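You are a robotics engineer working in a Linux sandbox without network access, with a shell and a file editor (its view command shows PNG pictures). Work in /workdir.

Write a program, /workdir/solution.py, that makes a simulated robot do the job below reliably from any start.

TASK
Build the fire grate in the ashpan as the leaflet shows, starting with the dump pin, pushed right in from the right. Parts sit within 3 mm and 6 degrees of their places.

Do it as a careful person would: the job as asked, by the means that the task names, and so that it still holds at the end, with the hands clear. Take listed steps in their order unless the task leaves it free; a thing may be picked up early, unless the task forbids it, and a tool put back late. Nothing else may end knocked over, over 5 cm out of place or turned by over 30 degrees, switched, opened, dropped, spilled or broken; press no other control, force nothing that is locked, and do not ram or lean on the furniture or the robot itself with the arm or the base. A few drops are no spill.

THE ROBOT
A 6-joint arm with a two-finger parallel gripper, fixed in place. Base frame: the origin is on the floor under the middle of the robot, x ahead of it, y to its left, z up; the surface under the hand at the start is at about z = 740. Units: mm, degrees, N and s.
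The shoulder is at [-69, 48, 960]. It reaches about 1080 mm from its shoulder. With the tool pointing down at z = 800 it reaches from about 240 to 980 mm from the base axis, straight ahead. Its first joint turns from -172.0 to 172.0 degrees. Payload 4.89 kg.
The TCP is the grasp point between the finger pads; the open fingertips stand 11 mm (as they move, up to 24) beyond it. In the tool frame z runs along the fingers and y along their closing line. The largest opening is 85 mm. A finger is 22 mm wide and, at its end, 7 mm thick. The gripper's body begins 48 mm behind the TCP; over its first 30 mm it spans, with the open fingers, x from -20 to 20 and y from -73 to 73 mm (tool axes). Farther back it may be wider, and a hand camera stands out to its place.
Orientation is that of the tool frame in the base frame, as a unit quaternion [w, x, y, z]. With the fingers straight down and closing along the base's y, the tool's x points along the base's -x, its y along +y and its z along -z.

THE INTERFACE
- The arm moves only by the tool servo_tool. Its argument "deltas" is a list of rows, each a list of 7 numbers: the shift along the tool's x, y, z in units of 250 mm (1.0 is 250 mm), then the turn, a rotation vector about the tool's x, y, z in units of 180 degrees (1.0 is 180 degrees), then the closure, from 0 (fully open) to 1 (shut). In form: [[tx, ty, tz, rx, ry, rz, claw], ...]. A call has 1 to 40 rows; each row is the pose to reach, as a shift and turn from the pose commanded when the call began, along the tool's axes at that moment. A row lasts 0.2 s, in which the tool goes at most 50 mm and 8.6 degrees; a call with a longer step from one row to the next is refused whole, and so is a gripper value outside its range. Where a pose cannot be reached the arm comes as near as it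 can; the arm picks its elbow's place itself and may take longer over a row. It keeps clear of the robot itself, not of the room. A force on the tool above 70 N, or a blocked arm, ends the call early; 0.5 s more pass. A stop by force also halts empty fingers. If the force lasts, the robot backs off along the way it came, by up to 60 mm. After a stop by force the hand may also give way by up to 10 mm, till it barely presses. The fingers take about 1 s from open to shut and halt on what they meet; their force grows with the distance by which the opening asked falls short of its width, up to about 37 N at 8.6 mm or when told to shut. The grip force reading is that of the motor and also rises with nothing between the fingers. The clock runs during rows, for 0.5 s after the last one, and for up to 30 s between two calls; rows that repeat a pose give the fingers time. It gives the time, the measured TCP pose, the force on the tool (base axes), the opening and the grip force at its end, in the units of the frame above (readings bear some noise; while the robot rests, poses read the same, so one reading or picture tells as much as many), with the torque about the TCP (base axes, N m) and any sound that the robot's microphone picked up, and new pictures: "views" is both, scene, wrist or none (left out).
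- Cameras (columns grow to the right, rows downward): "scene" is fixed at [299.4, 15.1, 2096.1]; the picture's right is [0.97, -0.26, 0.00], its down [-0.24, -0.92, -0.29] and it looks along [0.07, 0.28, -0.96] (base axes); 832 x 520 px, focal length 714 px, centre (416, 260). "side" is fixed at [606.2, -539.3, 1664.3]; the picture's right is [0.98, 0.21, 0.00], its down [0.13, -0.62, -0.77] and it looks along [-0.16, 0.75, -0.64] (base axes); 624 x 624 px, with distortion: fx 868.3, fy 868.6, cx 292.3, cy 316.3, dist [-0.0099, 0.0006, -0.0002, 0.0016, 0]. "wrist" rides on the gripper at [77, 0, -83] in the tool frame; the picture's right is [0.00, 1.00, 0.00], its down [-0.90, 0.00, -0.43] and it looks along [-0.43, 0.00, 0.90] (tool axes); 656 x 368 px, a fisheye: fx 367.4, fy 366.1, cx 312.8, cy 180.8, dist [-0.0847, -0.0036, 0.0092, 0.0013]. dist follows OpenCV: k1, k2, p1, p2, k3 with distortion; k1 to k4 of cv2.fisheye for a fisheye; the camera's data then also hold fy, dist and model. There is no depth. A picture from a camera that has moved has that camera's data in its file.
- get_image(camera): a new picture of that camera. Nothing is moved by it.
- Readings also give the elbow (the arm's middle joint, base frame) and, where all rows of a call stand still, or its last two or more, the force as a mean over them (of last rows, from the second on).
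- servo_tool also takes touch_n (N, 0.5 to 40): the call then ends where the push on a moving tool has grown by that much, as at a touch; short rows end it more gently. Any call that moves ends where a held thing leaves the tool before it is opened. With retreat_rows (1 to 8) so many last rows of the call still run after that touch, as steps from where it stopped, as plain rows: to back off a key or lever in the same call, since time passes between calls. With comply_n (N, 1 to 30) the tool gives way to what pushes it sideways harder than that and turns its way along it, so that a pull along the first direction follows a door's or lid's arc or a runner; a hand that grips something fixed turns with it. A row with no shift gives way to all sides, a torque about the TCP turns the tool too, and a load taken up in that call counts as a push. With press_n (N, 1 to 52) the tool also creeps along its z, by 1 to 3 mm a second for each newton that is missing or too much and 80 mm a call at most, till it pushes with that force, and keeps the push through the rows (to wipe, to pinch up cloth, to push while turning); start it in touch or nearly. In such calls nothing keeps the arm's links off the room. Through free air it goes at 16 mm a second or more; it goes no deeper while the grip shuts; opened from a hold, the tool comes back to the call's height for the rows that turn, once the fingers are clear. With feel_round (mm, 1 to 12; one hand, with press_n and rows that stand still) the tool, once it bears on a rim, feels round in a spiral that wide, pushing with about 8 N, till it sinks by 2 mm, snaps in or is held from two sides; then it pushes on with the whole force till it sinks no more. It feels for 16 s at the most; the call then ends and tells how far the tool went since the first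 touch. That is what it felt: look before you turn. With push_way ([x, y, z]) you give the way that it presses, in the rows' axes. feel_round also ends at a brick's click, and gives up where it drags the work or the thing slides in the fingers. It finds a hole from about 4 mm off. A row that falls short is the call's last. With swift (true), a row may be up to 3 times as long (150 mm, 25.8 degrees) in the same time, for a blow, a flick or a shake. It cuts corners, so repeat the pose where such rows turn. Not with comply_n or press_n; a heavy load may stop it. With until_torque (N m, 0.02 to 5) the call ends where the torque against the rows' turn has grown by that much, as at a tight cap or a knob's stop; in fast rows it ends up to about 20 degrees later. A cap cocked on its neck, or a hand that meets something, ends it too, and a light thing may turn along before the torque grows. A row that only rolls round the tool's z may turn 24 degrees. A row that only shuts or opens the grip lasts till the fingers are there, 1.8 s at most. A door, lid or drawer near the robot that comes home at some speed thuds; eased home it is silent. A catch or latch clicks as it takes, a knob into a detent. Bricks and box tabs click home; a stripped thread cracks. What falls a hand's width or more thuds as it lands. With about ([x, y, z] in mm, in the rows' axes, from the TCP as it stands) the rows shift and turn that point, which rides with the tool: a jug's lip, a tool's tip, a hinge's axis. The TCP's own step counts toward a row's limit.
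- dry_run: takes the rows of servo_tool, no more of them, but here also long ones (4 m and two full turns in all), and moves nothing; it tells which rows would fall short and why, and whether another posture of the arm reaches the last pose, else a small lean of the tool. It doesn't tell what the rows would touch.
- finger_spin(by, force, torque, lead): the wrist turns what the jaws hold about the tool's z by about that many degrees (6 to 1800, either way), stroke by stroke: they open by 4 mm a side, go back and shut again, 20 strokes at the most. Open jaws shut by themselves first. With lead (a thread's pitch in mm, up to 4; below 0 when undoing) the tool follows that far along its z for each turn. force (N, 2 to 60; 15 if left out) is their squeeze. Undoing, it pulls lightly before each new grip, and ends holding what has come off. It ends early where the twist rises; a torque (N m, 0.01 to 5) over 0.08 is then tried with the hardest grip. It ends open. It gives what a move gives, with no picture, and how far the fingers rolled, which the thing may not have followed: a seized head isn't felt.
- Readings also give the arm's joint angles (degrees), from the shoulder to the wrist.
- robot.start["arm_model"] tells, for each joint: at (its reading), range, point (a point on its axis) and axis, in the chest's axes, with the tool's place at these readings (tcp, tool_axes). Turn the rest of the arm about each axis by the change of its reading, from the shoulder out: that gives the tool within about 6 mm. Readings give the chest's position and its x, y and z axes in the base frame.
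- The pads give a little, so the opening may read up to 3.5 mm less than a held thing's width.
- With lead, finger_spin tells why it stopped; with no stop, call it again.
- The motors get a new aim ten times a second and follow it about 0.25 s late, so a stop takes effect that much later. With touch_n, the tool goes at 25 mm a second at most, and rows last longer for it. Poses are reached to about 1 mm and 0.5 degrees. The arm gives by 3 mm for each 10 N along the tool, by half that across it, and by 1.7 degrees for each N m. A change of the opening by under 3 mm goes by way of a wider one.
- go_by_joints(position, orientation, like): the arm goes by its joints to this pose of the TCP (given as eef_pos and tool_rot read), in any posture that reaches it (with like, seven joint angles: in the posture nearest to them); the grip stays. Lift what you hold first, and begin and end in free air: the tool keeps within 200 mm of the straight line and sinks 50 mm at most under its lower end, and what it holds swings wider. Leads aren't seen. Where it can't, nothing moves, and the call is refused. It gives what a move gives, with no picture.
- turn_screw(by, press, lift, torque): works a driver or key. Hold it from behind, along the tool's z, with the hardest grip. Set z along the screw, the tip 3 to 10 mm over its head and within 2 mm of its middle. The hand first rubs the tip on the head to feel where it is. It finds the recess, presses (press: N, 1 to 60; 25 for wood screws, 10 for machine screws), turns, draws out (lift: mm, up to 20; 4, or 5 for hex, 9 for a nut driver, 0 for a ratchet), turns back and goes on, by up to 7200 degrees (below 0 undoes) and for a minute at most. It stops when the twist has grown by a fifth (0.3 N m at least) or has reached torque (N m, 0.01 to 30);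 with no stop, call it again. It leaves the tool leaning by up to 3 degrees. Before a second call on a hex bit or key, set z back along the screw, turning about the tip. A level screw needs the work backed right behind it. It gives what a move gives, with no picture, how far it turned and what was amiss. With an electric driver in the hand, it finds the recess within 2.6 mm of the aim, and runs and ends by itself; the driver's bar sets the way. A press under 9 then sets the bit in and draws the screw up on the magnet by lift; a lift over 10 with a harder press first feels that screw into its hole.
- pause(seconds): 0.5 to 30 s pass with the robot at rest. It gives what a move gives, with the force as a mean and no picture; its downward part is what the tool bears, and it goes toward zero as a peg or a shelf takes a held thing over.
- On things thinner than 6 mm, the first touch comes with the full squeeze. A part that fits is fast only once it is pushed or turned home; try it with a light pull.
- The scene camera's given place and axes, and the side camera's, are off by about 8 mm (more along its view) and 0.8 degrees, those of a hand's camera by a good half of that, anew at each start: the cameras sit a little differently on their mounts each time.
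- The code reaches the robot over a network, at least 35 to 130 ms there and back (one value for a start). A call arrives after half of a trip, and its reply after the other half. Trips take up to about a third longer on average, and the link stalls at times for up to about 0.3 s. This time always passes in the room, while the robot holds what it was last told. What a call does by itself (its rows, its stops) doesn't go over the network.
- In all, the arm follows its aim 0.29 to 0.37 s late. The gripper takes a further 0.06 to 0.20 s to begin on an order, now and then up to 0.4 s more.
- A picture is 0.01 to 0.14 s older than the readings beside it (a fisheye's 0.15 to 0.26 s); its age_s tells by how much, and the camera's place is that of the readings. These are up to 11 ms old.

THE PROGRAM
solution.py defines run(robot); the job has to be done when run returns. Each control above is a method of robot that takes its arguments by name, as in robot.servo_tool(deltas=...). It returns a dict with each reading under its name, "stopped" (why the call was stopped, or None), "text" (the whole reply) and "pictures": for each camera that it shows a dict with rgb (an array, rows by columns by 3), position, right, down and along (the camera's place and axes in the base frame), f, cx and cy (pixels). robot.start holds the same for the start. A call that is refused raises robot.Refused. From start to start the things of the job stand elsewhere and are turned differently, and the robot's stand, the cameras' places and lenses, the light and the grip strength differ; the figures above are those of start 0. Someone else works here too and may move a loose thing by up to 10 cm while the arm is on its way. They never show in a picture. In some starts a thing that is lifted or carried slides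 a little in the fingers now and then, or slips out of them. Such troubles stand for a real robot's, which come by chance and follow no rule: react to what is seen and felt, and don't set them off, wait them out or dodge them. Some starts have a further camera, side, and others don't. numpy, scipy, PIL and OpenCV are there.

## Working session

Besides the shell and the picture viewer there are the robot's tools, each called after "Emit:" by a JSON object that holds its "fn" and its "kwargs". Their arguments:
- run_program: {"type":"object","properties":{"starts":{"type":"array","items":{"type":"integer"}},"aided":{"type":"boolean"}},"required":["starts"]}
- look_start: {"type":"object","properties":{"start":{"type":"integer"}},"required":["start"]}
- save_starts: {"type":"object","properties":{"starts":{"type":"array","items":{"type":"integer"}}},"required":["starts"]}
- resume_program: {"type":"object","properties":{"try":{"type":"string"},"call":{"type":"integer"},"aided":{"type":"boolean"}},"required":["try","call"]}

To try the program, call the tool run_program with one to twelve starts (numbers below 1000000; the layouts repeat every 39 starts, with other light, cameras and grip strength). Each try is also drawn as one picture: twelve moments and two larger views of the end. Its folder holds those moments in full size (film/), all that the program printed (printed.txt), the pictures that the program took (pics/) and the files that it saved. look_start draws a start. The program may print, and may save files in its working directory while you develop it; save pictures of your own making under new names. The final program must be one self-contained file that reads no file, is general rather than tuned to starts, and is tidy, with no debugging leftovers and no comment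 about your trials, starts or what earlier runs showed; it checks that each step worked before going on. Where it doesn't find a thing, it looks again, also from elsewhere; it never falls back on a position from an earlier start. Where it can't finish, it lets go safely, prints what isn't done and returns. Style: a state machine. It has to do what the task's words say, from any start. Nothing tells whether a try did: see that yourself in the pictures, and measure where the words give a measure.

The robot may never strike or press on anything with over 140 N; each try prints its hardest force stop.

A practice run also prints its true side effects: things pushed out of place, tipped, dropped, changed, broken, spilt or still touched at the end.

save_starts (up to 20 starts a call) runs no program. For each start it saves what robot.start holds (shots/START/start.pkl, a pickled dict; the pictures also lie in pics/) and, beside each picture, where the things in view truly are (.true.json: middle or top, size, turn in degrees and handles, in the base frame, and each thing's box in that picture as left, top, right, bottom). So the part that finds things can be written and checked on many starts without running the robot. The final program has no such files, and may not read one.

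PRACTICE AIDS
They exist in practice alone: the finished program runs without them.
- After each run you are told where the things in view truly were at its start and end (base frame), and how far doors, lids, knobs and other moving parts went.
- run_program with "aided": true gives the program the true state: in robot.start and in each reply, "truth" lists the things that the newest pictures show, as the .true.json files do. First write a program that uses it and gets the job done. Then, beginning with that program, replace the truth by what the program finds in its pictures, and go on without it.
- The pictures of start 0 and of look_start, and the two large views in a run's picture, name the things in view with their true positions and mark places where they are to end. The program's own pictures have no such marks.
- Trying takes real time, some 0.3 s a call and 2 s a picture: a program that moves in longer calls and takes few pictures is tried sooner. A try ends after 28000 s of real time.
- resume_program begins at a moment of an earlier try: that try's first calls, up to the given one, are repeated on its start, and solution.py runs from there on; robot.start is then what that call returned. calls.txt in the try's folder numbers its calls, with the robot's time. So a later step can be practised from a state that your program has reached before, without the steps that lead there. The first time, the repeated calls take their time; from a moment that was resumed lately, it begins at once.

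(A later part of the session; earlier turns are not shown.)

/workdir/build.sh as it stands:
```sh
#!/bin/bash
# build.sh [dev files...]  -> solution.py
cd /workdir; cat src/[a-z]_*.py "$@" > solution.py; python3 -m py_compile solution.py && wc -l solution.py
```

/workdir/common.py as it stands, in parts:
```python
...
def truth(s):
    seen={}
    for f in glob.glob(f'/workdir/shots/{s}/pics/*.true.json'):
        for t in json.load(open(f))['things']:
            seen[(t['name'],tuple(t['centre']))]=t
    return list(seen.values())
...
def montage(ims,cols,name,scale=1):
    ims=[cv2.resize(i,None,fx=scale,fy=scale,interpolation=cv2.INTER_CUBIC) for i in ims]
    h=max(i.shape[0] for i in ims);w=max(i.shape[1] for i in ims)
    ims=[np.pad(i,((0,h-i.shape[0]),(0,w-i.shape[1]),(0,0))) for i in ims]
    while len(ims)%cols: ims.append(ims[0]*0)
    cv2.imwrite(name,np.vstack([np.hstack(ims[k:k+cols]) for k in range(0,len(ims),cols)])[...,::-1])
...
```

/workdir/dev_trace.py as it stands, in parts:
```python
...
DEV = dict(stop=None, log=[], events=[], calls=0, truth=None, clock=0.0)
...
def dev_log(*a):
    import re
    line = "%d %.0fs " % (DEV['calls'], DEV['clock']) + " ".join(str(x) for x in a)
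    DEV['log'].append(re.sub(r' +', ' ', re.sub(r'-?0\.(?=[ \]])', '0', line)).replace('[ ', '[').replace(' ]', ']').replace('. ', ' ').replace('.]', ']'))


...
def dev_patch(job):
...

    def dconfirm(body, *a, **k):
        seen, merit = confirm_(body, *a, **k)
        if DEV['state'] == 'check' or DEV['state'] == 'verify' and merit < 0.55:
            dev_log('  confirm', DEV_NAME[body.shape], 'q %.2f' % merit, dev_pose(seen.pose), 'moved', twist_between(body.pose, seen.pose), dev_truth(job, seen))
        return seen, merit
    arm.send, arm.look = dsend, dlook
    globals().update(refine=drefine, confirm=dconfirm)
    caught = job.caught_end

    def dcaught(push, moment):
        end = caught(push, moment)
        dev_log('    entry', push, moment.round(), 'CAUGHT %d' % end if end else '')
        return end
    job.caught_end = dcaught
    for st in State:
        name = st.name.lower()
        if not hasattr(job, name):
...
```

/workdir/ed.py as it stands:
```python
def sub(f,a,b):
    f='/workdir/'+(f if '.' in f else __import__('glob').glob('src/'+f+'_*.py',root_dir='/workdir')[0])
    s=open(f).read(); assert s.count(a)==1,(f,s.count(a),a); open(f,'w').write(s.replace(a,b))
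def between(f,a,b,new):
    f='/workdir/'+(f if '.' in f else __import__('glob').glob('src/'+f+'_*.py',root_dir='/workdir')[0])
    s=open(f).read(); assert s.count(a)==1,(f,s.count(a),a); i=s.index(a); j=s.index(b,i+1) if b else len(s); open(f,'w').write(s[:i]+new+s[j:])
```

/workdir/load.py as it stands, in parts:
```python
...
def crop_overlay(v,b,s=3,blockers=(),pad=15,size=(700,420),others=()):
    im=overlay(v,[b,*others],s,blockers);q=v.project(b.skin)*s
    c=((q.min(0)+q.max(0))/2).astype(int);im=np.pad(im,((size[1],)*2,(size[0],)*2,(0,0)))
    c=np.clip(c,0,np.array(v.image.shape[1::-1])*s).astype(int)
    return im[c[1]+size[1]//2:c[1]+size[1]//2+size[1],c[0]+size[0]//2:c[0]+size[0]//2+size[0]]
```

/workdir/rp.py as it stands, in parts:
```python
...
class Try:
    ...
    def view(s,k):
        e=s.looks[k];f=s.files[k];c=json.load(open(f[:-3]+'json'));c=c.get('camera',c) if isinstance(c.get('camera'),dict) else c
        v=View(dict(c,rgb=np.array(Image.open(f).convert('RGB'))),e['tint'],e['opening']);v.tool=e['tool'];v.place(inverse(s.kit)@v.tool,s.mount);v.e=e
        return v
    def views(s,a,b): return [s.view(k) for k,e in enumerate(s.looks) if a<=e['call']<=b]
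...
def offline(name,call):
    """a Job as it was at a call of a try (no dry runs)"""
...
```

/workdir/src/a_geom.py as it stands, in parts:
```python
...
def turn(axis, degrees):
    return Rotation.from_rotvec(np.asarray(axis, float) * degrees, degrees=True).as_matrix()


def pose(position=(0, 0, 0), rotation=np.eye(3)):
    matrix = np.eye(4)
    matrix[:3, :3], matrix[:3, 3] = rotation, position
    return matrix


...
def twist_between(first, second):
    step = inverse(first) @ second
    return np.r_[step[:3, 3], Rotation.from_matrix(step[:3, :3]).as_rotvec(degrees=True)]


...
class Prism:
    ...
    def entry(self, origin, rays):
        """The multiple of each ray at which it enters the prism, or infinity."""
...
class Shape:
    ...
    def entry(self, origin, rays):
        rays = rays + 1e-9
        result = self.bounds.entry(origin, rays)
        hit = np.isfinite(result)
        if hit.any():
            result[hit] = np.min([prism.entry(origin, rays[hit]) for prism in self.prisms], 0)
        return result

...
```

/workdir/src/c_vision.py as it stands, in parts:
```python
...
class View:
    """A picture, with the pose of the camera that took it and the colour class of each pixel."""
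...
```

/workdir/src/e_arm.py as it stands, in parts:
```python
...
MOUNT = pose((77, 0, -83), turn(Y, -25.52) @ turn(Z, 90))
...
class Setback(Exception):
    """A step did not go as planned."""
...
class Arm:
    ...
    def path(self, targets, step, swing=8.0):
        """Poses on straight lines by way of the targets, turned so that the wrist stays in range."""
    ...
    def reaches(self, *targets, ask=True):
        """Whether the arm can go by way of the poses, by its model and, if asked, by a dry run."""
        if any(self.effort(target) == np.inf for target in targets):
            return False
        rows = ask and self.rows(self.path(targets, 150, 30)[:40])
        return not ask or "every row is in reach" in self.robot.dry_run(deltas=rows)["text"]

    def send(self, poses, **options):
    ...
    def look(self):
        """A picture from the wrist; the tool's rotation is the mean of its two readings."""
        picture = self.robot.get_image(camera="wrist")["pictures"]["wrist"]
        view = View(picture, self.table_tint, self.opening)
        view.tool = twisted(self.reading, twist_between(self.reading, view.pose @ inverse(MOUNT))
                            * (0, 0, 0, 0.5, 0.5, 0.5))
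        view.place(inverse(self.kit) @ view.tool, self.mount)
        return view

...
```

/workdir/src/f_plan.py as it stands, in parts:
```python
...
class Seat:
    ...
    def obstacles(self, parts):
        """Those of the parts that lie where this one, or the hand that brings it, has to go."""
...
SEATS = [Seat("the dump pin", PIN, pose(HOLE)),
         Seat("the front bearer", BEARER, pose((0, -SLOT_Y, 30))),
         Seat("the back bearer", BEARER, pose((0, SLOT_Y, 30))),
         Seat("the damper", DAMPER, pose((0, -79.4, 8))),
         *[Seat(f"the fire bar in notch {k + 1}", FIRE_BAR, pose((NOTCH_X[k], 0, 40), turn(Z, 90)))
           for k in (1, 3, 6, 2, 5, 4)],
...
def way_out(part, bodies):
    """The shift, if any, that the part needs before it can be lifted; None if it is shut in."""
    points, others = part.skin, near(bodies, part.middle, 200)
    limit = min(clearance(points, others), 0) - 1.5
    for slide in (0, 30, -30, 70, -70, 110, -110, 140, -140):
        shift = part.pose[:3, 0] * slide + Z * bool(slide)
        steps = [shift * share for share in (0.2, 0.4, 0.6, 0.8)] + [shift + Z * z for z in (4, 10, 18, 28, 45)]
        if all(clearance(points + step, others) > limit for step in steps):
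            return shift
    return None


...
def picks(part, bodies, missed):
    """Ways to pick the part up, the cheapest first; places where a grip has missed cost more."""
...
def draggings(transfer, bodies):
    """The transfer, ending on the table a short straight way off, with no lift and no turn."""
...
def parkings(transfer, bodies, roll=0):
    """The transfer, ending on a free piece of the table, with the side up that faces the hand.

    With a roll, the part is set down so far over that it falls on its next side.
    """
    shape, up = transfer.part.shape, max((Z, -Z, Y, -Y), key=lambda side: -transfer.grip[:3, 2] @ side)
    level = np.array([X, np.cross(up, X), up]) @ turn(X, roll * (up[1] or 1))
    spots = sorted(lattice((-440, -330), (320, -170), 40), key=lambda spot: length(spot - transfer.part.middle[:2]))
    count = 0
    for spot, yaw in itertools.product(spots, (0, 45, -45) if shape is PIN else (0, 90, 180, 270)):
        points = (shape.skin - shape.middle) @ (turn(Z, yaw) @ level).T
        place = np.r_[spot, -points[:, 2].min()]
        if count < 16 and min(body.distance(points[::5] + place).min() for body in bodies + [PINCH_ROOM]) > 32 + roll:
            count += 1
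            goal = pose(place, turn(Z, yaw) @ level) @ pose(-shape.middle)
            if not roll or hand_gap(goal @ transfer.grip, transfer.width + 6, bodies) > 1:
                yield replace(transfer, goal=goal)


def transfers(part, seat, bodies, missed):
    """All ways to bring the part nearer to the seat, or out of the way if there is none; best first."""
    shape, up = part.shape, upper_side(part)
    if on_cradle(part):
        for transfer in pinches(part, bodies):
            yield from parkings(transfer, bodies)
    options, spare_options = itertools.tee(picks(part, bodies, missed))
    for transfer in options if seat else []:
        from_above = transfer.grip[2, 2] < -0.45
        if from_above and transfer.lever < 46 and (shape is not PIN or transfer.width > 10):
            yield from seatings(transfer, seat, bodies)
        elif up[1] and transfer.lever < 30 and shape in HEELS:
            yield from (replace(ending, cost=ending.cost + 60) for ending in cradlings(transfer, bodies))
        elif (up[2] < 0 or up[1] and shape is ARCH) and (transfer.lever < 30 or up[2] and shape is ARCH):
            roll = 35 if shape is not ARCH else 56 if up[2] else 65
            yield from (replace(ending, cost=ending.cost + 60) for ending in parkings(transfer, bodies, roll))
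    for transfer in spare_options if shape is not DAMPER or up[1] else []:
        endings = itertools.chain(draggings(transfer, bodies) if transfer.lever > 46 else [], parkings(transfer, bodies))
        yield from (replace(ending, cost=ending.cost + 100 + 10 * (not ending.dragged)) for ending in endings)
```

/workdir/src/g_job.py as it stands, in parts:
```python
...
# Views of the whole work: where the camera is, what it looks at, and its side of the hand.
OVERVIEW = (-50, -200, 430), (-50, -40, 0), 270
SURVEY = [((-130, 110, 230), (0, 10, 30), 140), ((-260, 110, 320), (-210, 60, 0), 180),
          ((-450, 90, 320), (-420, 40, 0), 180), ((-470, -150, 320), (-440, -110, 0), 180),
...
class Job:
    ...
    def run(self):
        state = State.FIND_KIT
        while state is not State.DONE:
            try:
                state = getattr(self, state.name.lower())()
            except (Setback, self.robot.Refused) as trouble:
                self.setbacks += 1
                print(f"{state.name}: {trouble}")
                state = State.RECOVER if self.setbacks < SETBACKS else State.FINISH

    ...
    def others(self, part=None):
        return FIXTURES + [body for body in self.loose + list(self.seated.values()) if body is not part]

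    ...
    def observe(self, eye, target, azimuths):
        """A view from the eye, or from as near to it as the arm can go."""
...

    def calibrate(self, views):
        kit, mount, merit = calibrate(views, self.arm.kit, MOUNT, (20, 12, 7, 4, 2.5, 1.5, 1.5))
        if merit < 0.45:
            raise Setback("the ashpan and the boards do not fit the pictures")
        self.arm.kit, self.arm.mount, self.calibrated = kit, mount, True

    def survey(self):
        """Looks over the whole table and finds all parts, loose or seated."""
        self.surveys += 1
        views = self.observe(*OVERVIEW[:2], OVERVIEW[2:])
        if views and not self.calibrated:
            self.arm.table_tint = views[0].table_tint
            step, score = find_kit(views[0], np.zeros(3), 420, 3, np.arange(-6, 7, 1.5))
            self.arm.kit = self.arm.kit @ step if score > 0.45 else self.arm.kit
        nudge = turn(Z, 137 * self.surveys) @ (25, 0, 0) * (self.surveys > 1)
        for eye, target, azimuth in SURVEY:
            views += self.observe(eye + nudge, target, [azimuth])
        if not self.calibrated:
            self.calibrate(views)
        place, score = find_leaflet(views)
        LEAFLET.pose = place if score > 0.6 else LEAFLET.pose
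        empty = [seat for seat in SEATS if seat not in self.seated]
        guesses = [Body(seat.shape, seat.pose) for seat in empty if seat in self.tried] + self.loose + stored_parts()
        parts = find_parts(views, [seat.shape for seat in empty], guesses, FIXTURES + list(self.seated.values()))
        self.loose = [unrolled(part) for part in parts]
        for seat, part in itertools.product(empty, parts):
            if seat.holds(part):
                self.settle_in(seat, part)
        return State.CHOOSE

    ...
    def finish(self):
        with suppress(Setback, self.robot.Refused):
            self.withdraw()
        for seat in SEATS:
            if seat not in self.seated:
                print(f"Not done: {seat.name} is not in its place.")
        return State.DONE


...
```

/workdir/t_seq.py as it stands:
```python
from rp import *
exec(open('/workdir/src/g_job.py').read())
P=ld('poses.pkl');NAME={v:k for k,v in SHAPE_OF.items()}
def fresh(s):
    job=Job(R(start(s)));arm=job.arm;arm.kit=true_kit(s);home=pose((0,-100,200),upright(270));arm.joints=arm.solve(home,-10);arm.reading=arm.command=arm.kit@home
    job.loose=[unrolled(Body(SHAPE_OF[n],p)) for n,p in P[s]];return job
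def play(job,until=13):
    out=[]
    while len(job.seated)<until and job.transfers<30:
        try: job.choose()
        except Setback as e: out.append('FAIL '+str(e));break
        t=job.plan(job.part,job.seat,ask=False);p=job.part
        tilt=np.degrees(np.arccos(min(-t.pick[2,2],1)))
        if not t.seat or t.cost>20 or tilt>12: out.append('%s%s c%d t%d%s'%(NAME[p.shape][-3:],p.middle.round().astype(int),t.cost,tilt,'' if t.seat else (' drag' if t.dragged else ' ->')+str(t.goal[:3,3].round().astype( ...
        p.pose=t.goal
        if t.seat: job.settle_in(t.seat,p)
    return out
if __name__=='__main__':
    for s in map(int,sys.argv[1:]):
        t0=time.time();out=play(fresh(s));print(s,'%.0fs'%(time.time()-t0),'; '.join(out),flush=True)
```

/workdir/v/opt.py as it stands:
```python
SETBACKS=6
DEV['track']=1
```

```bash
cd /workdir && cat > t_91.py <<'E'
from rp import *
T,job=offline('019_start91',141)
ob=SEATS[3].obstacles(job.loose);print([(b.middle,b.pose) for b in ob])
b=ob[0];job.part=b
print(way_out(b,job.others(b)), [(round(t.cost),t.lever) for t in itertools.islice(picks(b,job.others(b),[]),8)])
print([(round(t.cost),t.goal[:3,3],t.dragged) for t in itertools.islice(transfers(b,None,job.others(b),[]),8)])
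print([t for t in truth(13) if 'grey' in t['name']])
v=T.views(1,40)
montage([crop_overlay(x,b,3,others=[]) for x in v[5:8]],3,'o.png',0.7)
E
python3 t_91.py
```

```text
[(array([ -16.65, -131.81,   17.52]), array([[   0.21,   -0.98,   -0.04,  -16.16],
       [   0.97,    0.21,   -0.13, -130.  ],
       [   0.13,   -0.01,    0.99,    3.65],
       [   0.  ,    0.  ,    0.  ,    1.  ]]))]
None []
[]
[{'name': 'grey fire bar', 'centre': [602.0, 343.0, 758.0], 'size': [7.0, 140.0, 28.0], 'yaw': -57.0, 'tilt': 8, 'foot_top_z': [735.0, 781.0], 'box': [438, 297, 496, 382]}, {'name': 'grey fire bar', 'centre': [463.0, 619.0, 764.0], 'size': [7.0, 140.0, 28.0], 'yaw': -45.0, 'tilt': 0, 'foot_top_z': [750.0, 778.0], 'box': [286, 166, 329, 252]}, {'name': 'grey fire bar', 'centre': [375.0, 654.0, 754.0], 'size': [7.0, 140.0, 28.0], 'yaw': 136.0, 'tilt': 0, 'foot_top_z': [740.0, 768.0], 'box': [224, 170, 268, 256]}, {'name': 'grey fire bar', 'centre': [552.0, 664.0, 754.0], 'size': [7.0, 140.0, 28.0], 'yaw': -136.0, 'tilt': 0, 'foot_top_z': [740.0, 768.0], 'box': [309, 144, 394, 184]}, {'name': 'grey fire bar', 'centre': [668.0, 508.0, 754.0], 'size': [7.0, 140.0, 28.0], 'yaw': -42.0, 'tilt': 0, 'foot_top_z': [740.0, 768.0], 'box': [445, 180, 478, 267]}, {'name': 'grey fire bar', 'centre': [590.0, 491.0, 764.0], 'size': [7.0, 140.0, 28.0], 'yaw': -45.0, 'tilt': 0, 'foot_top_z': [750.0, 778.0], 'box': [399, 206, 438, 295]}]
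```

View /workdir/o.png

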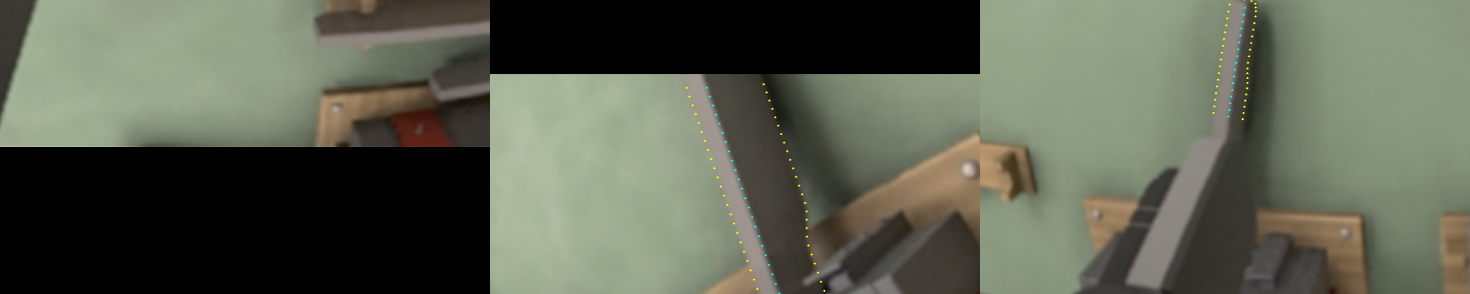

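```bash
cd /workdir && python3 - <<'E'
from ed import *
sub('f','''    for slide in (0, 30, -30, 70, -70, 110, -110, 140, -140):
        shift = part.pose[:3, 0] * slide + Z * bool(slide)
''','''    for slide, slope in [(0, 0), *itertools.product((30, -30, 70, -70, 110, -110, 140, -140), (0, 1))]:
        shift = part.pose[:3, 0] * (1, 1, slope) * slide + Z * bool(slide)
''')
sub('f','''    count = 0
    for spot, yaw''','''    for spot, yaw''')
sub('f','''        if count < 16 and min(body''','''        if min(body''')
sub('f','''            count += 1
''','')
sub('f','''            yield from parkings(transfer, bodies)
    options''','''            yield from some_parkings(transfer, bodies)
    options''')
sub('f','for ending in parkings(transfer, bodies, roll))','for ending in some_parkings(transfer, bodies, roll))')
sub('f','''        endings = itertools.chain(draggings(transfer, bodies) if transfer.lever > 46 else [], parkings(transfer, bodies))
''','''        drags = draggings(transfer, bodies) if transfer.lever > 46 else []
        endings = itertools.chain(drags, some_parkings(transfer, bodies))
''')
sub('f','''def transfers(part, seat''','''def some_parkings(transfer, bodies, roll=0):
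    """The nearest parkings, and a few that lie farther off."""
    endings = parkings(transfer, bodies, roll)
    return itertools.chain(itertools.islice(endings, 12), itertools.islice(endings, 0, 56, 7))


def transfers(part, seat''')
sub('e','''        rows = ask and self.rows(self.path(targets, 150, 30)[:40])
        return not ask or "every row is in reach" in self.robot.dry_run(deltas=rows)["text"]
''','''        if not ask:
            return True
        paths = (self.path(targets, 45 * coarse, 8 * coarse) for coarse in itertools.count(1, 0.5))
        rows = self.rows(next(poses for poses in paths if len(poses) <= 40))
        return "every row is in reach" in self.robot.dry_run(deltas=rows)["text"]
''')
sub('e','''        view = View(picture, self.table_tint, self.opening)
''','''        view = View(picture, self.table_tint, self.opening)
        self.table_tint = view.table_tint
''')
sub('g','''OVERVIEW = (-50, -200, 430), (-50, -40, 0), 270
SURVEY = [((-130''','''SURVEY = [((-50, -200, 430), (-50, -40, 0), 270),
          ((-130''')
between('g','    def calibrate(self, views):','        place, score = find_leaflet','''    def calibrate(self, views):
        """Fits the kit and the camera's mount, beginning at several places round the first guess."""
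        guesses = [self.arm.kit @ pose((x, y, 0)) for x, y in itertools.product((0, -20, 20), repeat=2)]
        fits = [calibrate(views, guess, MOUNT, (20, 12, 7, 4, 2.5, 1.5)) for guess in guesses]
        kit, mount, merit = calibrate(views, *max(fits, key=lambda entry: entry[2])[:2], (2.5, 1.5, 1.5))
        if merit < 0.5:
            raise Setback("the ashpan and the boards do not fit the pictures")
        self.arm.kit, self.arm.mount, self.calibrated = kit, mount, True

    def survey(self):
        """Looks over the whole table and finds all parts, loose or seated."""
        self.surveys += 1
        nudge = turn(Z, 137 * self.surveys) @ (25, 0, 0) * (self.surveys > 1)
        views = [view for eye, target, azimuth in SURVEY for view in self.observe(eye + nudge, target, [azimuth])]
        if not self.calibrated:
            self.calibrate(views)
''')
sub('g','except (Setback, self.robot.Refused) as trouble:','except Exception as trouble:')
sub('g','with suppress(Setback, self.robot.Refused):','with suppress(Exception):')
sub('dev_trace.py','''            except Setback as e:
                dev_log('SETBACK', name, e)
''','''            except Exception as e:
                dev_log('SETBACK', name, e if isinstance(e, Setback) else traceback.format_exc()[-700:])
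''')
sub('dev_trace.py','''    caught = job.caught_end
''','''    calibrate_ = calibrate

    def dcal(*a):
        r = calibrate_(*a)
        DEV.setdefault('cal', []).append('%.2f' % r[2])
        if len(a[3]) == 3:
            dev_log('  cal', *DEV.pop('cal'), twist_between(arm.kit, r[0]), twist_between(MOUNT, r[1]))
        return r
    globals().update(calibrate=dcal)
    caught = job.caught_end
''')
E
python3 t_91.py 2>&1 | sed -n 5,6p; sed -i 's/^SETBACKS=6/SETBACKS=8/' v/opt.py; ./build.sh dev_trace.py v/opt.py; python3 t_seq.py 13 35 28 6
```

```text
[ -6.21 -29.07   1.  ] [(0, np.float64(0.0)), (0, np.float64(0.0)), (3, np.float64(9.0)), (3, np.float64(9.0)), (5, np.float64(9.0)), (5, np.float64(9.0)), (6, np.float64(18.0)), (6, np.float64(18.0))]
[(110, array([ -20., -190.,    0.]), False), (110, array([ -20., -190.,    0.]), False), (110, array([ -60., -190.,    0.]), False), (110, array([ -60., -190.,    0.]), False), (110, array([ -20., -230.,    0.]), False), (110, array([ -20., -230.,    0.]), False), (110, array([ -20., -230.,    0.]), False), (110, array([ -20., -230.,    0.]), False)]
1819 solution.py
13 23s bar[ -17 -132   18] c110 t8 ->[ -20 -230    0]; per[185 114  39] c40 t45; bar[-279   60   14] c20 t0; bar[-87  32  14] c30 t0
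35 14s bar[  7 -30  25] c110 t0 ->[  20 -230    0]
28 47s bar[-376   67   14] c13 t14; bar[ -47 -112   14] c20 t0; bar[ 2 84 22] c160 t0 drag[  4 128   0]
6 42s bar[ -3 110   3] c173 t20 drag[-113  116    4]; bar[-113  130    4] c80 t0 ->[170 -94  26]; bar[ 170 -108   26] c0 t54 ->[ 100 -270    0]
```

Emit:
{"fn": "run_program", "kwargs": {"starts": [74,66,123,77,47,55,64,145,130,72], "aided": true}}

```text
start 74: the program ran to its end; ended at 742 s after 467 calls; force stops 0; side effects: none; picture: runs/021_start74/film.png
truly, at the start (base frame, mm): tall side bar middle [343.0, 668.0, 768.0], turned -45.0 degrees; grey fire bar middle [387.0, 448.0, 754.0], turned -102.0 degrees; grey fire bar middle [271.0, 736.0, 757.0], turned 21.0 degrees; grey fire bar middle [513.0, 572.0, 754.0], turned 143.0 degrees; grey fire bar middle [246.0, 617.0, 754.0], turned 57.0 degrees; grey fire bar middle [630.0, 320.0, 754.0], turned 36.0 degrees; grey fire bar middle [549.0, 469.0, 765.0], turned 120.0 degrees; tall side bar middle [407.0, 605.0, 768.0], turned -45.0 degrees; toothed bearer middle [718.0, 385.0, 759.0], turned -45.0 degrees; toothed bearer middle [750.0, 417.0, 759.0], turned -45.0 degrees; red damper middle [777.0, 445.0, 779.0], turned -45.0 degrees; dump pin middle [699.0, 221.0, 746.0], turned -148.0 degrees; steel fire arch middle [436.0, 756.0, 760.0], turned -61.0 degrees; brass hanger nut middle [753.0, 187.0, 745.0], turned -45.0 degrees
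truly, at the end (base frame, mm): tall side bar middle [534.0, 525.0, 798.0], turned -45.0 degrees; grey fire bar middle [589.0, 474.0, 794.0], turned -45.0 degrees; grey fire bar middle [561.0, 500.0, 794.0], turned -45.0 degrees; grey fire bar middle [569.0, 490.0, 794.0], turned 135.0 degrees; grey fire bar middle [552.0, 508.0, 794.0], turned -45.0 degrees; grey fire bar middle [579.0, 482.0, 794.0], turned 135.0 degrees; grey fire bar middle [544.0, 517.0, 794.0], turned 135.0 degrees; tall side bar middle [596.0, 464.0, 798.0], turned -45.0 degrees; toothed bearer middle [534.0, 463.0, 783.0], turned -45.0 degrees; toothed bearer middle [598.0, 527.0, 783.0], turned -45.0 degrees; red damper middle [505.0, 435.0, 781.0], turned -45.0 degrees; dump pin middle [538.0, 458.0, 767.0], turned -45.0 degrees; steel fire arch middle [601.0, 531.0, 818.0], turned -45.0 degrees; fire grate leaflet middle [781.0, 671.0, 873.0], turned -44.0 degrees; red spring buckle middle [894.0, 293.0, 765.0], turned -39.0 degrees; red clamp block middle [849.0, 248.0, 744.0], turned -52.0 degrees
seated 13 setbacks 0 clock 742.0

start 66: the program ran to its end; ended at 787 s after 532 calls; force stops 0; side effects: none; picture: runs/021_start66/film.png
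truly, at the start (base frame, mm): tall side bar middle [272.0, 739.0, 768.0], turned -45.0 degrees; grey fire bar middle [143.0, 742.0, 754.0], turned -138.0 degrees; grey fire bar middle [251.0, 760.0, 764.0], turned -45.0 degrees; grey fire bar middle [380.0, 584.0, 743.0], turned 128.0 degrees; grey fire bar middle [373.0, 449.0, 754.0], turned -26.0 degrees; grey fire bar middle [406.0, 738.0, 754.0], turned -137.0 degrees; grey fire bar middle [252.0, 859.0, 754.0], turned -47.0 degrees; tall side bar middle [336.0, 675.0, 768.0], turned -45.0 degrees; toothed bearer middle [647.0, 456.0, 759.0], turned -45.0 degrees; toothed bearer middle [679.0, 488.0, 759.0], turned -45.0 degrees; red damper middle [707.0, 516.0, 779.0], turned -45.0 degrees; dump pin middle [644.0, 302.0, 746.0], turned -152.0 degrees; steel fire arch middle [479.0, 742.0, 760.0], turned 144.0 degrees
truly, at the end (base frame, mm): tall side bar middle [463.0, 596.0, 798.0], turned -45.0 degrees; grey fire bar middle [481.0, 579.0, 794.0], turned 135.0 degrees; grey fire bar middle [473.0, 587.0, 794.0], turned -45.0 degrees; grey fire bar middle [499.0, 561.0, 794.0], turned -45.0 degrees; grey fire bar middle [489.0, 570.0, 794.0], turned -45.0 degrees; grey fire bar middle [508.0, 553.0, 794.0], turned 135.0 degrees; grey fire bar middle [516.0, 543.0, 794.0], turned -45.0 degrees; tall side bar middle [526.0, 535.0, 798.0], turned -45.0 degrees; toothed bearer middle [463.0, 534.0, 783.0], turned -45.0 degrees; toothed bearer middle [527.0, 597.0, 783.0], turned -45.0 degrees; red damper middle [435.0, 506.0, 781.0], turned -45.0 degrees; dump pin middle [468.0, 529.0, 767.0], turned -45.0 degrees; steel fire arch middle [531.0, 601.0, 818.0], turned 135.0 degrees; fire grate leaflet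 middle [675.0, 768.0, 873.0], turned -42.0 degrees; red spring buckle middle [824.0, 364.0, 765.0], turned -39.0 degrees; red clamp block middle [778.0, 318.0, 744.0], turned -52.0 degrees
seated 13 setbacks 0 clock 787.4

start 123: the program ran to its end; ended at 1042 s after 727 calls; force stops 0; side effects: none; picture: runs/021_start123/film.png
truly, at the start (base frame, mm): tall side bar middle [715.0, 280.0, 768.0], turned -90.0 degrees; grey fire bar middle [670.0, 420.0, 754.0], turned -74.0 degrees; grey fire bar middle [591.0, 72.0, 754.0], turned -156.0 degrees; grey fire bar middle [913.0, 199.0, 754.0], turned 177.0 degrees; grey fire bar middle [860.0, 3.0, 743.0], turned -179.0 degrees; grey fire bar middle [715.0, 160.0, 764.0], turned -90.0 degrees; grey fire bar middle [727.0, 89.0, 754.0], turned 95.0 degrees; tall side bar middle [715.0, 190.0, 768.0], turned -90.0 degrees; toothed bearer middle [780.0, -185.0, 759.0], turned -90.0 degrees; toothed bearer middle [825.0, -185.0, 759.0], turned -90.0 degrees; red damper middle [864.0, -185.0, 779.0], turned -90.0 degrees; dump pin middle [676.0, -74.0, 752.0], turned 153.0 degrees; steel fire arch middle [833.0, 225.0, 760.0], turned -96.0 degrees
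truly, at the end (base frame, mm): tall side bar middle [749.0, 44.0, 798.0], turned -90.0 degrees; grey fire bar middle [749.0, 18.0, 794.0], turned -90.0 degrees; grey fire bar middle [750.0, -31.0, 794.0], turned -90.0 degrees; grey fire bar middle [750.0, 6.0, 794.0], turned 90.0 degrees; grey fire bar middle [749.0, -7.0, 794.0], turned -90.0 degrees; grey fire bar middle [750.0, 31.0, 794.0], turned -90.0 degrees; grey fire bar middle [750.0, -19.0, 794.0], turned 90.0 degrees; tall side bar middle [750.0, -44.0, 798.0], turned -90.0 degrees; toothed bearer middle [705.0, 0.0, 783.0], turned -90.0 degrees; toothed bearer middle [795.0, 0.0, 783.0], turned -90.0 degrees; red damper middle [665.0, -1.0, 781.0], turned -90.0 degrees; dump pin middle [705.0, -7.0, 767.0], turned -90.0 degrees; steel fire arch middle [800.0, 0.0, 818.0], turned -90.0 degrees; fire grate leaflet middle [1035.0, -45.0, 873.0], turned -90.0 degrees; red spring buckle middle [840.0, -375.0, 765.0], turned -84.0 degrees; red clamp block middle [775.0, -375.0, 744.0], turned -97.0 degrees
GRASP: the fingers do not hold the part
GRASP: the fingers do not hold the part
CARRY: the part has slipped out
seated 13 setbacks 3 clock 1042.1

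start 77: the program ran to its end; ended at 703 s after 463 calls; force stops 0; side effects: none; picture: runs/021_start77/film.png
truly, at the start (base frame, mm): tall side bar middle [598.0, -343.0, 768.0], turned -135.0 degrees; grey fire bar middle [641.0, -237.0, 754.0], turned -152.0 degrees; grey fire bar middle [619.0, -322.0, 764.0], turned -135.0 degrees; grey fire bar middle [397.0, -391.0, 754.0], turned -46.0 degrees; grey fire bar middle [734.0, -313.0, 754.0], turned -46.0 degrees; grey fire bar middle [486.0, -680.0, 754.0], turned -25.0 degrees; grey fire bar middle [418.0, -456.0, 762.0], turned 112.0 degrees; tall side bar middle [534.0, -407.0, 768.0], turned -135.0 degrees; toothed bearer middle [315.0, -718.0, 759.0], turned -135.0 degrees; toothed bearer middle [346.0, -750.0, 759.0], turned -135.0 degrees; red damper middle [374.0, -777.0, 779.0], turned -135.0 degrees; dump pin middle [233.0, -684.0, 746.0], turned -157.0 degrees; steel fire arch middle [609.0, -514.0, 760.0], turned -145.0 degrees; brass hanger nut middle [117.0, -753.0, 745.0], turned -135.0 degrees; brass hanger nut middle [81.0, -788.0, 745.0], turned -135.0 degrees; brass axlebox cover middle [44.0, -829.0, 756.0], turned -135.0 degrees
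truly, at the end (base frame, mm): tall side bar middle [598.0, -343.0, 768.0], turned -135.0 degrees; grey fire bar middle [641.0, -237.0, 754.0], turned -152.0 degrees; grey fire bar middle [619.0, -322.0, 764.0], turned -135.0 degrees; grey fire bar middle [397.0, -391.0, 754.0], turned -46.0 degrees; grey fire bar middle [734.0, -313.0, 754.0], turned -46.0 degrees; grey fire bar middle [486.0, -680.0, 754.0], turned -25.0 degrees; grey fire bar middle [418.0, -456.0, 762.0], turned 112.0 degrees; tall side bar middle [534.0, -407.0, 768.0], turned -135.0 degrees; toothed bearer middle [393.0, -534.0, 783.0], turned -135.0 degrees; toothed bearer middle [457.0, -597.0, 783.0], turned -135.0 degrees; red damper middle [353.0, -752.0, 752.0], turned -131.0 degrees; dump pin middle [388.0, -539.0, 767.0], turned -135.0 degrees; steel fire arch middle [609.0, -514.0, 760.0], turned -145.0 degrees; fire grate leaflet middle [587.0, -791.0, 873.0], turned -136.0 degrees; red spring buckle middle [223.0, -894.0, 765.0], turned -129.0 degrees; red clamp block middle [177.0, -849.0, 744.0], turned -142.0 degrees
GRASP: the part is caught, or has slipped out
CARRY: the part has slipped out
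CHOOSE: no part was found for the damper
LOCATE: the part is no longer where it was
CHOOSE: no part was found for the damper
CHOOSE: no part was found for the damper
CHOOSE: no part was found for the damper
CHOOSE: no part was found for the damper
Not done: the damper is not in its place.
Not done: the fire bar in notch 2 is not in its place.
Not done: the fire bar in notch 4 is not in its place.
Not done: the fire bar in notch 7 is not in its place.
Not done: the fire bar in notch 3 is not in its place.
Not done: the fire bar in notch 6 is not in its place.
Not done: the fire bar in notch 5 is not in its place.
Not done: the left side bar is not in its place.
Not done: the right side bar is not in its place.
Not done: the fire arch is not in its place.
seated 3 setbacks 8 clock 702.6

start 47: the program ran to its end; ended at 864 s after 637 calls; force stops 0; side effects: none; picture: runs/021_start47/film.png
truly, at the start (base frame, mm): tall side bar middle [237.0, 633.0, 768.0], turned -45.0 degrees; grey fire bar middle [294.0, 437.0, 754.0], turned -131.0 degrees; grey fire bar middle [119.0, 720.0, 754.0], turned 71.0 degrees; grey fire bar middle [234.0, 450.0, 754.0], turned 41.0 degrees; grey fire bar middle [339.0, 754.0, 754.0], turned 4.0 degrees; grey fire bar middle [357.0, 348.0, 755.0], turned -64.0 degrees; grey fire bar middle [590.0, 492.0, 743.0], turned -4.0 degrees; tall side bar middle [301.0, 569.0, 768.0], turned -45.0 degrees; toothed bearer middle [612.0, 350.0, 759.0], turned -45.0 degrees; toothed bearer middle [646.0, 380.0, 759.0], turned -45.0 degrees; red damper middle [671.0, 410.0, 779.0], turned -45.0 degrees; dump pin middle [555.0, 336.0, 746.0], turned 154.0 degrees; steel fire arch middle [461.0, 611.0, 760.0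], turned 160.0 degrees
truly, at the end (base frame, mm): tall side bar middle [429.0, 490.0, 798.0], turned -45.0 degrees; grey fire bar middle [437.0, 482.0, 794.0], turned 135.0 degrees; grey fire bar middle [446.0, 472.0, 794.0], turned 135.0 degrees; grey fire bar middle [455.0, 464.0, 794.0], turned 135.0 degrees; grey fire bar middle [482.0, 438.0, 794.0], turned -45.0 degrees; grey fire bar middle [472.0, 445.0, 794.0], turned -45.0 degrees; grey fire bar middle [465.0, 455.0, 794.0], turned 135.0 degrees; tall side bar middle [490.0, 428.0, 798.0], turned -45.0 degrees; toothed bearer middle [428.0, 427.0, 783.0], turned -45.0 degrees; toothed bearer middle [491.0, 492.0, 783.0], turned -45.0 degrees; red damper middle [400.0, 399.0, 781.0], turned -45.0 degrees; dump pin middle [433.0, 423.0, 767.0], turned -45.0 degrees; steel fire arch middle [494.0, 495.0, 818.0], turned 135.0 degrees; fire grate leaflet middle [657.0, 657.0, 873.0], turned -45.0 degrees; red spring buckle middle [788.0, 258.0, 765.0], turned -39.0 degrees; red clamp block middle [742.0, 212.0, 744.0], turned -52.0 degrees
GRASP: the part is caught, or has slipped out
seated 13 setbacks 1 clock 863.6

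start 55: the program ran to its end; ended at 682 s after 480 calls; force stops 0; side effects: none; picture: runs/021_start55/film.png
truly, at the start (base frame, mm): tall side bar middle [449.0, 562.0, 768.0], turned -45.0 degrees; grey fire bar middle [409.0, 677.0, 754.0], turned 86.0 degrees; grey fire bar middle [351.0, 515.0, 754.0], turned -140.0 degrees; grey fire bar middle [564.0, 665.0, 754.0], turned 104.0 degrees; grey fire bar middle [491.0, 520.0, 764.0], turned -45.0 degrees; grey fire bar middle [450.0, 365.0, 754.0], turned -46.0 degrees; grey fire bar middle [663.0, 576.0, 754.0], turned -168.0 degrees; tall side bar middle [513.0, 499.0, 768.0], turned -45.0 degrees; toothed bearer middle [824.0, 279.0, 759.0], turned -45.0 degrees; toothed bearer middle [856.0, 311.0, 759.0], turned -45.0 degrees; red damper middle [884.0, 339.0, 779.0], turned -45.0 degrees; dump pin middle [715.0, 261.0, 746.0], turned 20.0 degrees; steel fire arch middle [478.0, 274.0, 760.0], turned 62.0 degrees
truly, at the end (base frame, mm): tall side bar middle [641.0, 420.0, 798.0], turned -45.0 degrees; grey fire bar middle [658.0, 402.0, 794.0], turned 135.0 degrees; grey fire bar middle [667.0, 394.0, 794.0], turned 135.0 degrees; grey fire bar middle [676.0, 385.0, 794.0], turned -45.0 degrees; grey fire bar middle [651.0, 412.0, 794.0], turned -45.0 degrees; grey fire bar middle [693.0, 367.0, 794.0], turned -45.0 degrees; grey fire bar middle [685.0, 376.0, 794.0], turned 135.0 degrees; tall side bar middle [703.0, 359.0, 798.0], turned -45.0 degrees; toothed bearer middle [640.0, 357.0, 783.0], turned -45.0 degrees; toothed bearer middle [704.0, 421.0, 783.0], turned -45.0 degrees; red damper middle [612.0, 329.0, 781.0], turned -45.0 degrees; dump pin middle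 [645.0, 353.0, 767.0], turned -45.0 degrees; steel fire arch middle [708.0, 425.0, 818.0], turned 135.0 degrees; fire grate leaflet middle [869.0, 586.0, 873.0], turned -45.0 degrees; red spring buckle middle [1001.0, 187.0, 765.0], turned -39.0 degrees; red clamp block middle [955.0, 141.0, 744.0], turned -52.0 degrees
seated 13 setbacks 0 clock 681.6

start 64: the program ran to its end; ended at 1003 s after 757 calls; force stops 0; side effects: none; picture: runs/021_start64/film.png
truly, at the start (base frame, mm): tall side bar middle [308.0, 562.0, 768.0], turned -45.0 degrees; grey fire bar middle [265.0, 605.0, 764.0], turned -45.0 degrees; grey fire bar middle [220.0, 524.0, 758.0], turned 129.0 degrees; grey fire bar middle [180.0, 649.0, 754.0], turned 91.0 degrees; grey fire bar middle [329.0, 696.0, 754.0], turned -131.0 degrees; grey fire bar middle [526.0, 511.0, 754.0], turned 128.0 degrees; grey fire bar middle [453.0, 209.0, 754.0], turned -41.0 degrees; tall side bar middle [371.0, 499.0, 768.0], turned -45.0 degrees; toothed bearer middle [682.0, 279.0, 759.0], turned -45.0 degrees; toothed bearer middle [714.0, 311.0, 759.0], turned -45.0 degrees; red damper middle [742.0, 339.0, 779.0], turned -45.0 degrees; dump pin middle [651.0, 167.0, 746.0], turned 33.0 degrees; steel fire arch middle [464.0, 626.0, 760.0], turned -45.0 degrees
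truly, at the end (base frame, mm): tall side bar middle [500.0, 419.0, 798.0], turned -45.0 degrees; grey fire bar middle [509.0, 411.0, 794.0], turned -45.0 degrees; grey fire bar middle [553.0, 367.0, 794.0], turned 135.0 degrees; grey fire bar middle [535.0, 385.0, 794.0], turned 135.0 degrees; grey fire bar middle [517.0, 402.0, 794.0], turned 135.0 degrees; grey fire bar middle [544.0, 375.0, 794.0], turned 135.0 degrees; grey fire bar middle [526.0, 393.0, 794.0], turned -45.0 degrees; tall side bar middle [561.0, 357.0, 798.0], turned -45.0 degrees; toothed bearer middle [499.0, 357.0, 783.0], turned -45.0 degrees; toothed bearer middle [562.0, 420.0, 783.0], turned -45.0 degrees; red damper middle [470.0, 329.0, 781.0], turned -45.0 degrees; dump pin middle [503.0, 352.0, 767.0], turned -45.0 degrees; steel fire arch middle [566.0, 424.0, 818.0], turned -45.0 degrees; fire grate leaflet middle [669.0, 651.0, 873.0], turned -46.0 degrees; red spring buckle middle [859.0, 187.0, 765.0], turned -39.0 degrees; red clamp block middle [813.0, 141.0, 744.0], turned -52.0 degrees
CARRY: the part has slipped out
CARRY: the part has slipped out
GRASP: the fingers do not hold the part
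VERIFY: a part has left its place
seated 13 setbacks 4 clock 1002.6

start 145: the program ran to its end; ended at 1168 s after 1104 calls; force stops 0; side effects: none; picture: runs/021_start145/film.png
truly, at the start (base frame, mm): tall side bar middle [480.0, -665.0, 768.0], turned 180.0 degrees; grey fire bar middle [576.0, -767.0, 754.0], turned 16.0 degrees; grey fire bar middle [608.0, -611.0, 754.0], turned -8.0 degrees; grey fire bar middle [247.0, -588.0, 754.0], turned -103.0 degrees; grey fire bar middle [360.0, -531.0, 754.0], turned 90.0 degrees; grey fire bar middle [360.0, -665.0, 764.0], turned -180.0 degrees; grey fire bar middle [198.0, -783.0, 762.0], turned 88.0 degrees; tall side bar middle [390.0, -665.0, 768.0], turned 180.0 degrees; toothed bearer middle [15.0, -730.0, 759.0], turned 180.0 degrees; toothed bearer middle [15.0, -775.0, 759.0], turned 180.0 degrees; red damper middle [15.0, -814.0, 779.0], turned 180.0 degrees; dump pin middle [-93.0, -595.0, 746.0], turned -65.0 degrees; steel fire arch middle [358.0, -825.0, 760.0], turned -10.0 degrees; brass hanger nut middle [-150.0, -615.0, 745.0], turned 180.0 degrees; brass hanger nut middle [-200.0, -615.0, 745.0], turned 180.0 degrees; steel centre nut middle [-175.0, -670.0, 746.0], turned 180.0 degrees
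truly, at the end (base frame, mm): tall side bar middle [480.0, -665.0, 768.0], turned 180.0 degrees; grey fire bar middle [206.0, -699.0, 794.0], turned 0.0 degrees; grey fire bar middle [218.0, -701.0, 794.0], turned 0.0 degrees; grey fire bar middle [181.0, -700.0, 794.0], turned 0.0 degrees; grey fire bar middle [169.0, -701.0, 794.0], turned -180.0 degrees; grey fire bar middle [231.0, -700.0, 794.0], turned -180.0 degrees; grey fire bar middle [30.0, -593.0, 763.0], turned -90.0 degrees; tall side bar middle [393.0, -665.0, 769.0], turned -180.0 degrees; toothed bearer middle [200.0, -655.0, 783.0], turned 180.0 degrees; toothed bearer middle [200.0, -745.0, 783.0], turned 180.0 degrees; red damper middle [200.0, -615.0, 781.0], turned -180.0 degrees; dump pin middle [193.0, -655.0, 767.0], turned -180.0 degrees; steel fire arch middle [358.0, -825.0, 760.0], turned -10.0 degrees; brass hanger nut middle [-150.0, -615.0, 745.0], turned 180.0 degrees; steel centre nut middle [-175.0, -670.0, 746.0], turned 180.0 degrees; red clamp block middle [-175.0, -725.0, 744.0], turned 173.0 degrees
INSERT: the pin does not find the second hole
INSERT: the part does not go into its seat
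CARRY: the part has slipped out
GRASP: the part is caught, or has slipped out
CARRY: the part has slipped out
LOCATE: call cap
RECOVER: call cap
RECOVER: call cap
Not done: the fire bar in notch 5 is not in its place.
Not done: the left side bar is not in its place.
Not done: the right side bar is not in its place.
Not done: the fire arch is not in its place.
seated 9 setbacks 8 clock 1158.6

start 130: the program ran to its end; ended at 705 s after 498 calls; force stops 0; side effects: none; picture: runs/021_start130/film.png
truly, at the start (base frame, mm): tall side bar middle [484.0, 598.0, 768.0], turned -45.0 degrees; grey fire bar middle [602.0, 343.0, 758.0], turned -57.0 degrees; grey fire bar middle [463.0, 619.0, 764.0], turned -45.0 degrees; grey fire bar middle [375.0, 654.0, 754.0], turned 136.0 degrees; grey fire bar middle [552.0, 664.0, 754.0], turned -136.0 degrees; grey fire bar middle [668.0, 508.0, 754.0], turned -42.0 degrees; grey fire bar middle [590.0, 491.0, 764.0], turned -45.0 degrees; tall side bar middle [548.0, 534.0, 768.0], turned -45.0 degrees; toothed bearer middle [859.0, 315.0, 759.0], turned -45.0 degrees; toothed bearer middle [891.0, 346.0, 759.0], turned -45.0 degrees; red damper middle [919.0, 374.0, 779.0], turned -45.0 degrees; dump pin middle [732.0, 179.0, 748.0], turned -112.0 degrees; steel fire arch middle [578.0, 709.0, 760.0], turned 131.0 degrees
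truly, at the end (base frame, mm): tall side bar middle [676.0, 455.0, 798.0], turned -45.0 degrees; grey fire bar middle [729.0, 401.0, 794.0], turned -45.0 degrees; grey fire bar middle [685.0, 447.0, 794.0], turned -45.0 degrees; grey fire bar middle [694.0, 438.0, 794.0], turned 135.0 degrees; grey fire bar middle [721.0, 412.0, 794.0], turned 135.0 degrees; grey fire bar middle [711.0, 420.0, 794.0], turned -45.0 degrees; grey fire bar middle [702.0, 429.0, 794.0], turned -45.0 degrees; tall side bar middle [738.0, 394.0, 798.0], turned -45.0 degrees; toothed bearer middle [675.0, 393.0, 783.0], turned -45.0 degrees; toothed bearer middle [739.0, 456.0, 783.0], turned -45.0 degrees; red damper middle [648.0, 364.0, 781.0], turned -45.0 degrees; dump pin middle [680.0, 388.0, 767.0], turned -45.0 degrees; steel fire arch middle [743.0, 459.0, 818.0], turned 135.0 degrees; fire grate leaflet middle [861.0, 656.0, 873.0], turned -44.0 degrees; brass hanger nut middle [894.0, 117.0, 745.0], turned -45.0 degrees; red clamp block middle [990.0, 177.0, 744.0], turned -52.0 degrees
seated 13 setbacks 0 clock 704.6

start 72: the program ran to its end; ended at 992 s after 718 calls; force stops 0; side effects: none; picture: runs/021_start72/film.png
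truly, at the start (base frame, mm): tall side bar middle [449.0, 562.0, 768.0], turned -45.0 degrees; grey fire bar middle [698.0, 510.0, 759.0], turned 110.0 degrees; grey fire bar middle [520.0, 670.0, 754.0], turned -46.0 degrees; grey fire bar middle [542.0, 390.0, 754.0], turned -50.0 degrees; grey fire bar middle [491.0, 520.0, 764.0], turned -45.0 degrees; grey fire bar middle [340.0, 592.0, 754.0], turned 145.0 degrees; grey fire bar middle [564.0, 250.0, 754.0], turned -132.0 degrees; tall side bar middle [513.0, 499.0, 768.0], turned -45.0 degrees; toothed bearer middle [824.0, 279.0, 759.0], turned -45.0 degrees; toothed bearer middle [856.0, 311.0, 759.0], turned -45.0 degrees; red damper middle [884.0, 339.0, 779.0], turned -45.0 degrees; dump pin middle [730.0, 220.0, 748.0], turned 62.0 degrees; steel fire arch middle [601.0, 616.0, 760.0], turned -31.0 degrees
truly, at the end (base frame, mm): tall side bar middle [641.0, 420.0, 798.0], turned -45.0 degrees; grey fire bar middle [668.0, 394.0, 794.0], turned 135.0 degrees; grey fire bar middle [659.0, 403.0, 794.0], turned -45.0 degrees; grey fire bar middle [684.0, 375.0, 794.0], turned -45.0 degrees; grey fire bar middle [650.0, 411.0, 794.0], turned -45.0 degrees; grey fire bar middle [676.0, 384.0, 794.0], turned 135.0 degrees; grey fire bar middle [694.0, 367.0, 794.0], turned -45.0 degrees; tall side bar middle [703.0, 358.0, 798.0], turned -45.0 degrees; toothed bearer middle [640.0, 357.0, 783.0], turned -45.0 degrees; toothed bearer middle [704.0, 421.0, 783.0], turned -45.0 degrees; red damper middle [612.0, 328.0, 781.0], turned -45.0 degrees; dump pin middle [645.0, 353.0, 767.0], turned -45.0 degrees; steel fire arch middle [707.0, 425.0, 818.0], turned -45.0 degrees; fire grate leaflet middle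 [869.0, 586.0, 873.0], turned -45.0 degrees; red spring buckle middle [1001.0, 187.0, 765.0], turned -39.0 degrees; red clamp block middle [955.0, 141.0, 744.0], turned -52.0 degrees
CARRY: the part has slipped out
CHECK: the fire bar in notch 6 is not in its place
GRASP: the part is caught, or has slipped out
seated 13 setbacks 3 clock 992.1
```

```bash
cd /workdir; for s in 77; do echo == $s; grep -n -B4 -A2 "SETBACK" runs/021_start$s/trace.txt | cut -c1-200 | sed -n 1,50p; done
```

```text
== 77
33-115 162s LOCATE (1 cpu) grip [-30 0 37][180 0 0] w 6.0 op 20.0 cost 16 out [0 0 0] goal [0 45 30][0 0 0] drop 0.0
34-121 175s T grasp [30.1 -0.7 24.6] 2 z 43 op 6.0
35-122 177s T grasp [28.4 -1.8 46] 0 z 65 op 0.2
36-122 177s feel 15 [155.3 75.7 64.8][177 -1 0] F [0.1 -0.1 1.1] op 0.2 STOP 
37:122 177s SETBACK grasp the part is caught, or has slipped out
38-164 217s SURVEY (1 cpu) seated 2 loose 11; bar[-280 -35 29] bar[-190 -35 29] bar[-310 -35 24] per[185 115 39] rer[184 75 20] bar[-105 -143 14] bar[37 124 14] bar[-73 -82 22] bar[-386 -79 13] bar[-3
39-170 224s inspect toothed bearer q 0.65 [184.6 75.4 6][2 0 0] moved [0.3 0.5 -0.6 1.9 0.1 -0.2] T-est [-0.4 0 0] yaw 0 tilt 0
--
54-200 268s T grasp [-0.2 0.6 42.4] 0 z 81 op 14.1
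55-201 270s T grasp [0 0 42.4] 0 z 105 op 14.1
56-202 273s T carry [114.5 -88.5 158.5] 87 z 168 op 0.2
57-202 273s move [66.5 -9.4 168.4][-179 -1 0] F [-0.3 -0.4 1.3] op 0.2 STOP stopped in row 9: the held thing left the tool; the commanded pose is now the measured one
58:202 273s SETBACK carry the part has slipped out
59-244 312s SURVEY (62 cpu) seated 3 loose 9; bar[-280 -35 29] bar[-190 -35 29] bar[-310 -35 25] bar[-104 -143 14] bar[37 124 14] bar[-73 -82 22] bar[-386 -79 14] bar[-397 40 14] rch[-167 94 21]
60:244 312s SETBACK choose no part was found for the damper
61-286 382s SURVEY (31 cpu) seated 3 loose 10; bar[-280 -35 29] bar[-190 -35 29] bar[-310 -35 25] bar[-104 -143 14] bar[37 124 14] bar[-73 -82 22] bar[-386 -79 14] bar[-398 40 14] rch[-167 94 20] per[
62-292 418s inspect red damper q 0.00 [174.2 114 15.2][86 -3 3] moved [-5.5 -0.4 -0.1 -0.9 -1.3 1.3] T-est [6 0.7 -0.2] yaw 1 tilt 87
63:292 418s SETBACK locate the part is no longer where it was
64-334 458s SURVEY (52 cpu) seated 3 loose 9; bar[-280 -35 29] bar[-190 -35 29] bar[-310 -35 24] bar[-105 -143 14] bar[37 124 14] bar[-73 -82 22] bar[-386 -79 14] bar[-398 40 13] rch[-167 94 20]
65:334 458s SETBACK choose no part was found for the damper
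66-376 527s SURVEY (87 cpu) seated 3 loose 9; bar[-280 -35 29] bar[-190 -35 28] bar[-310 -35 24] bar[-104 -143 14] bar[37 124 14] bar[-73 -82 22] bar[-386 -79 14] bar[-398 40 13] rch[-167 94 20]
67:376 527s SETBACK choose no part was found for the damper
68-418 598s SURVEY (93 cpu) seated 3 loose 9; bar[-280 -35 29] bar[-190 -35 29] bar[-310 -35 25] bar[-104 -143 14] bar[37 124 14] bar[-73 -82 22] bar[-386 -79 14] bar[-398 40 14] rch[-167 94 20]
69:418 598s SETBACK choose no part was found for the damper
70-460 669s SURVEY (54 cpu) seated 3 loose 9; bar[-280 -35 29] bar[-190 -35 29] bar[-310 -35 24] bar[-104 -143 14] bar[37 124 14] bar[-73 -82 23] bar[-386 -79 14] bar[-399 40 13] rch[-167 94 20]
71:460 669s SETBACK choose no part was found for the damper
```

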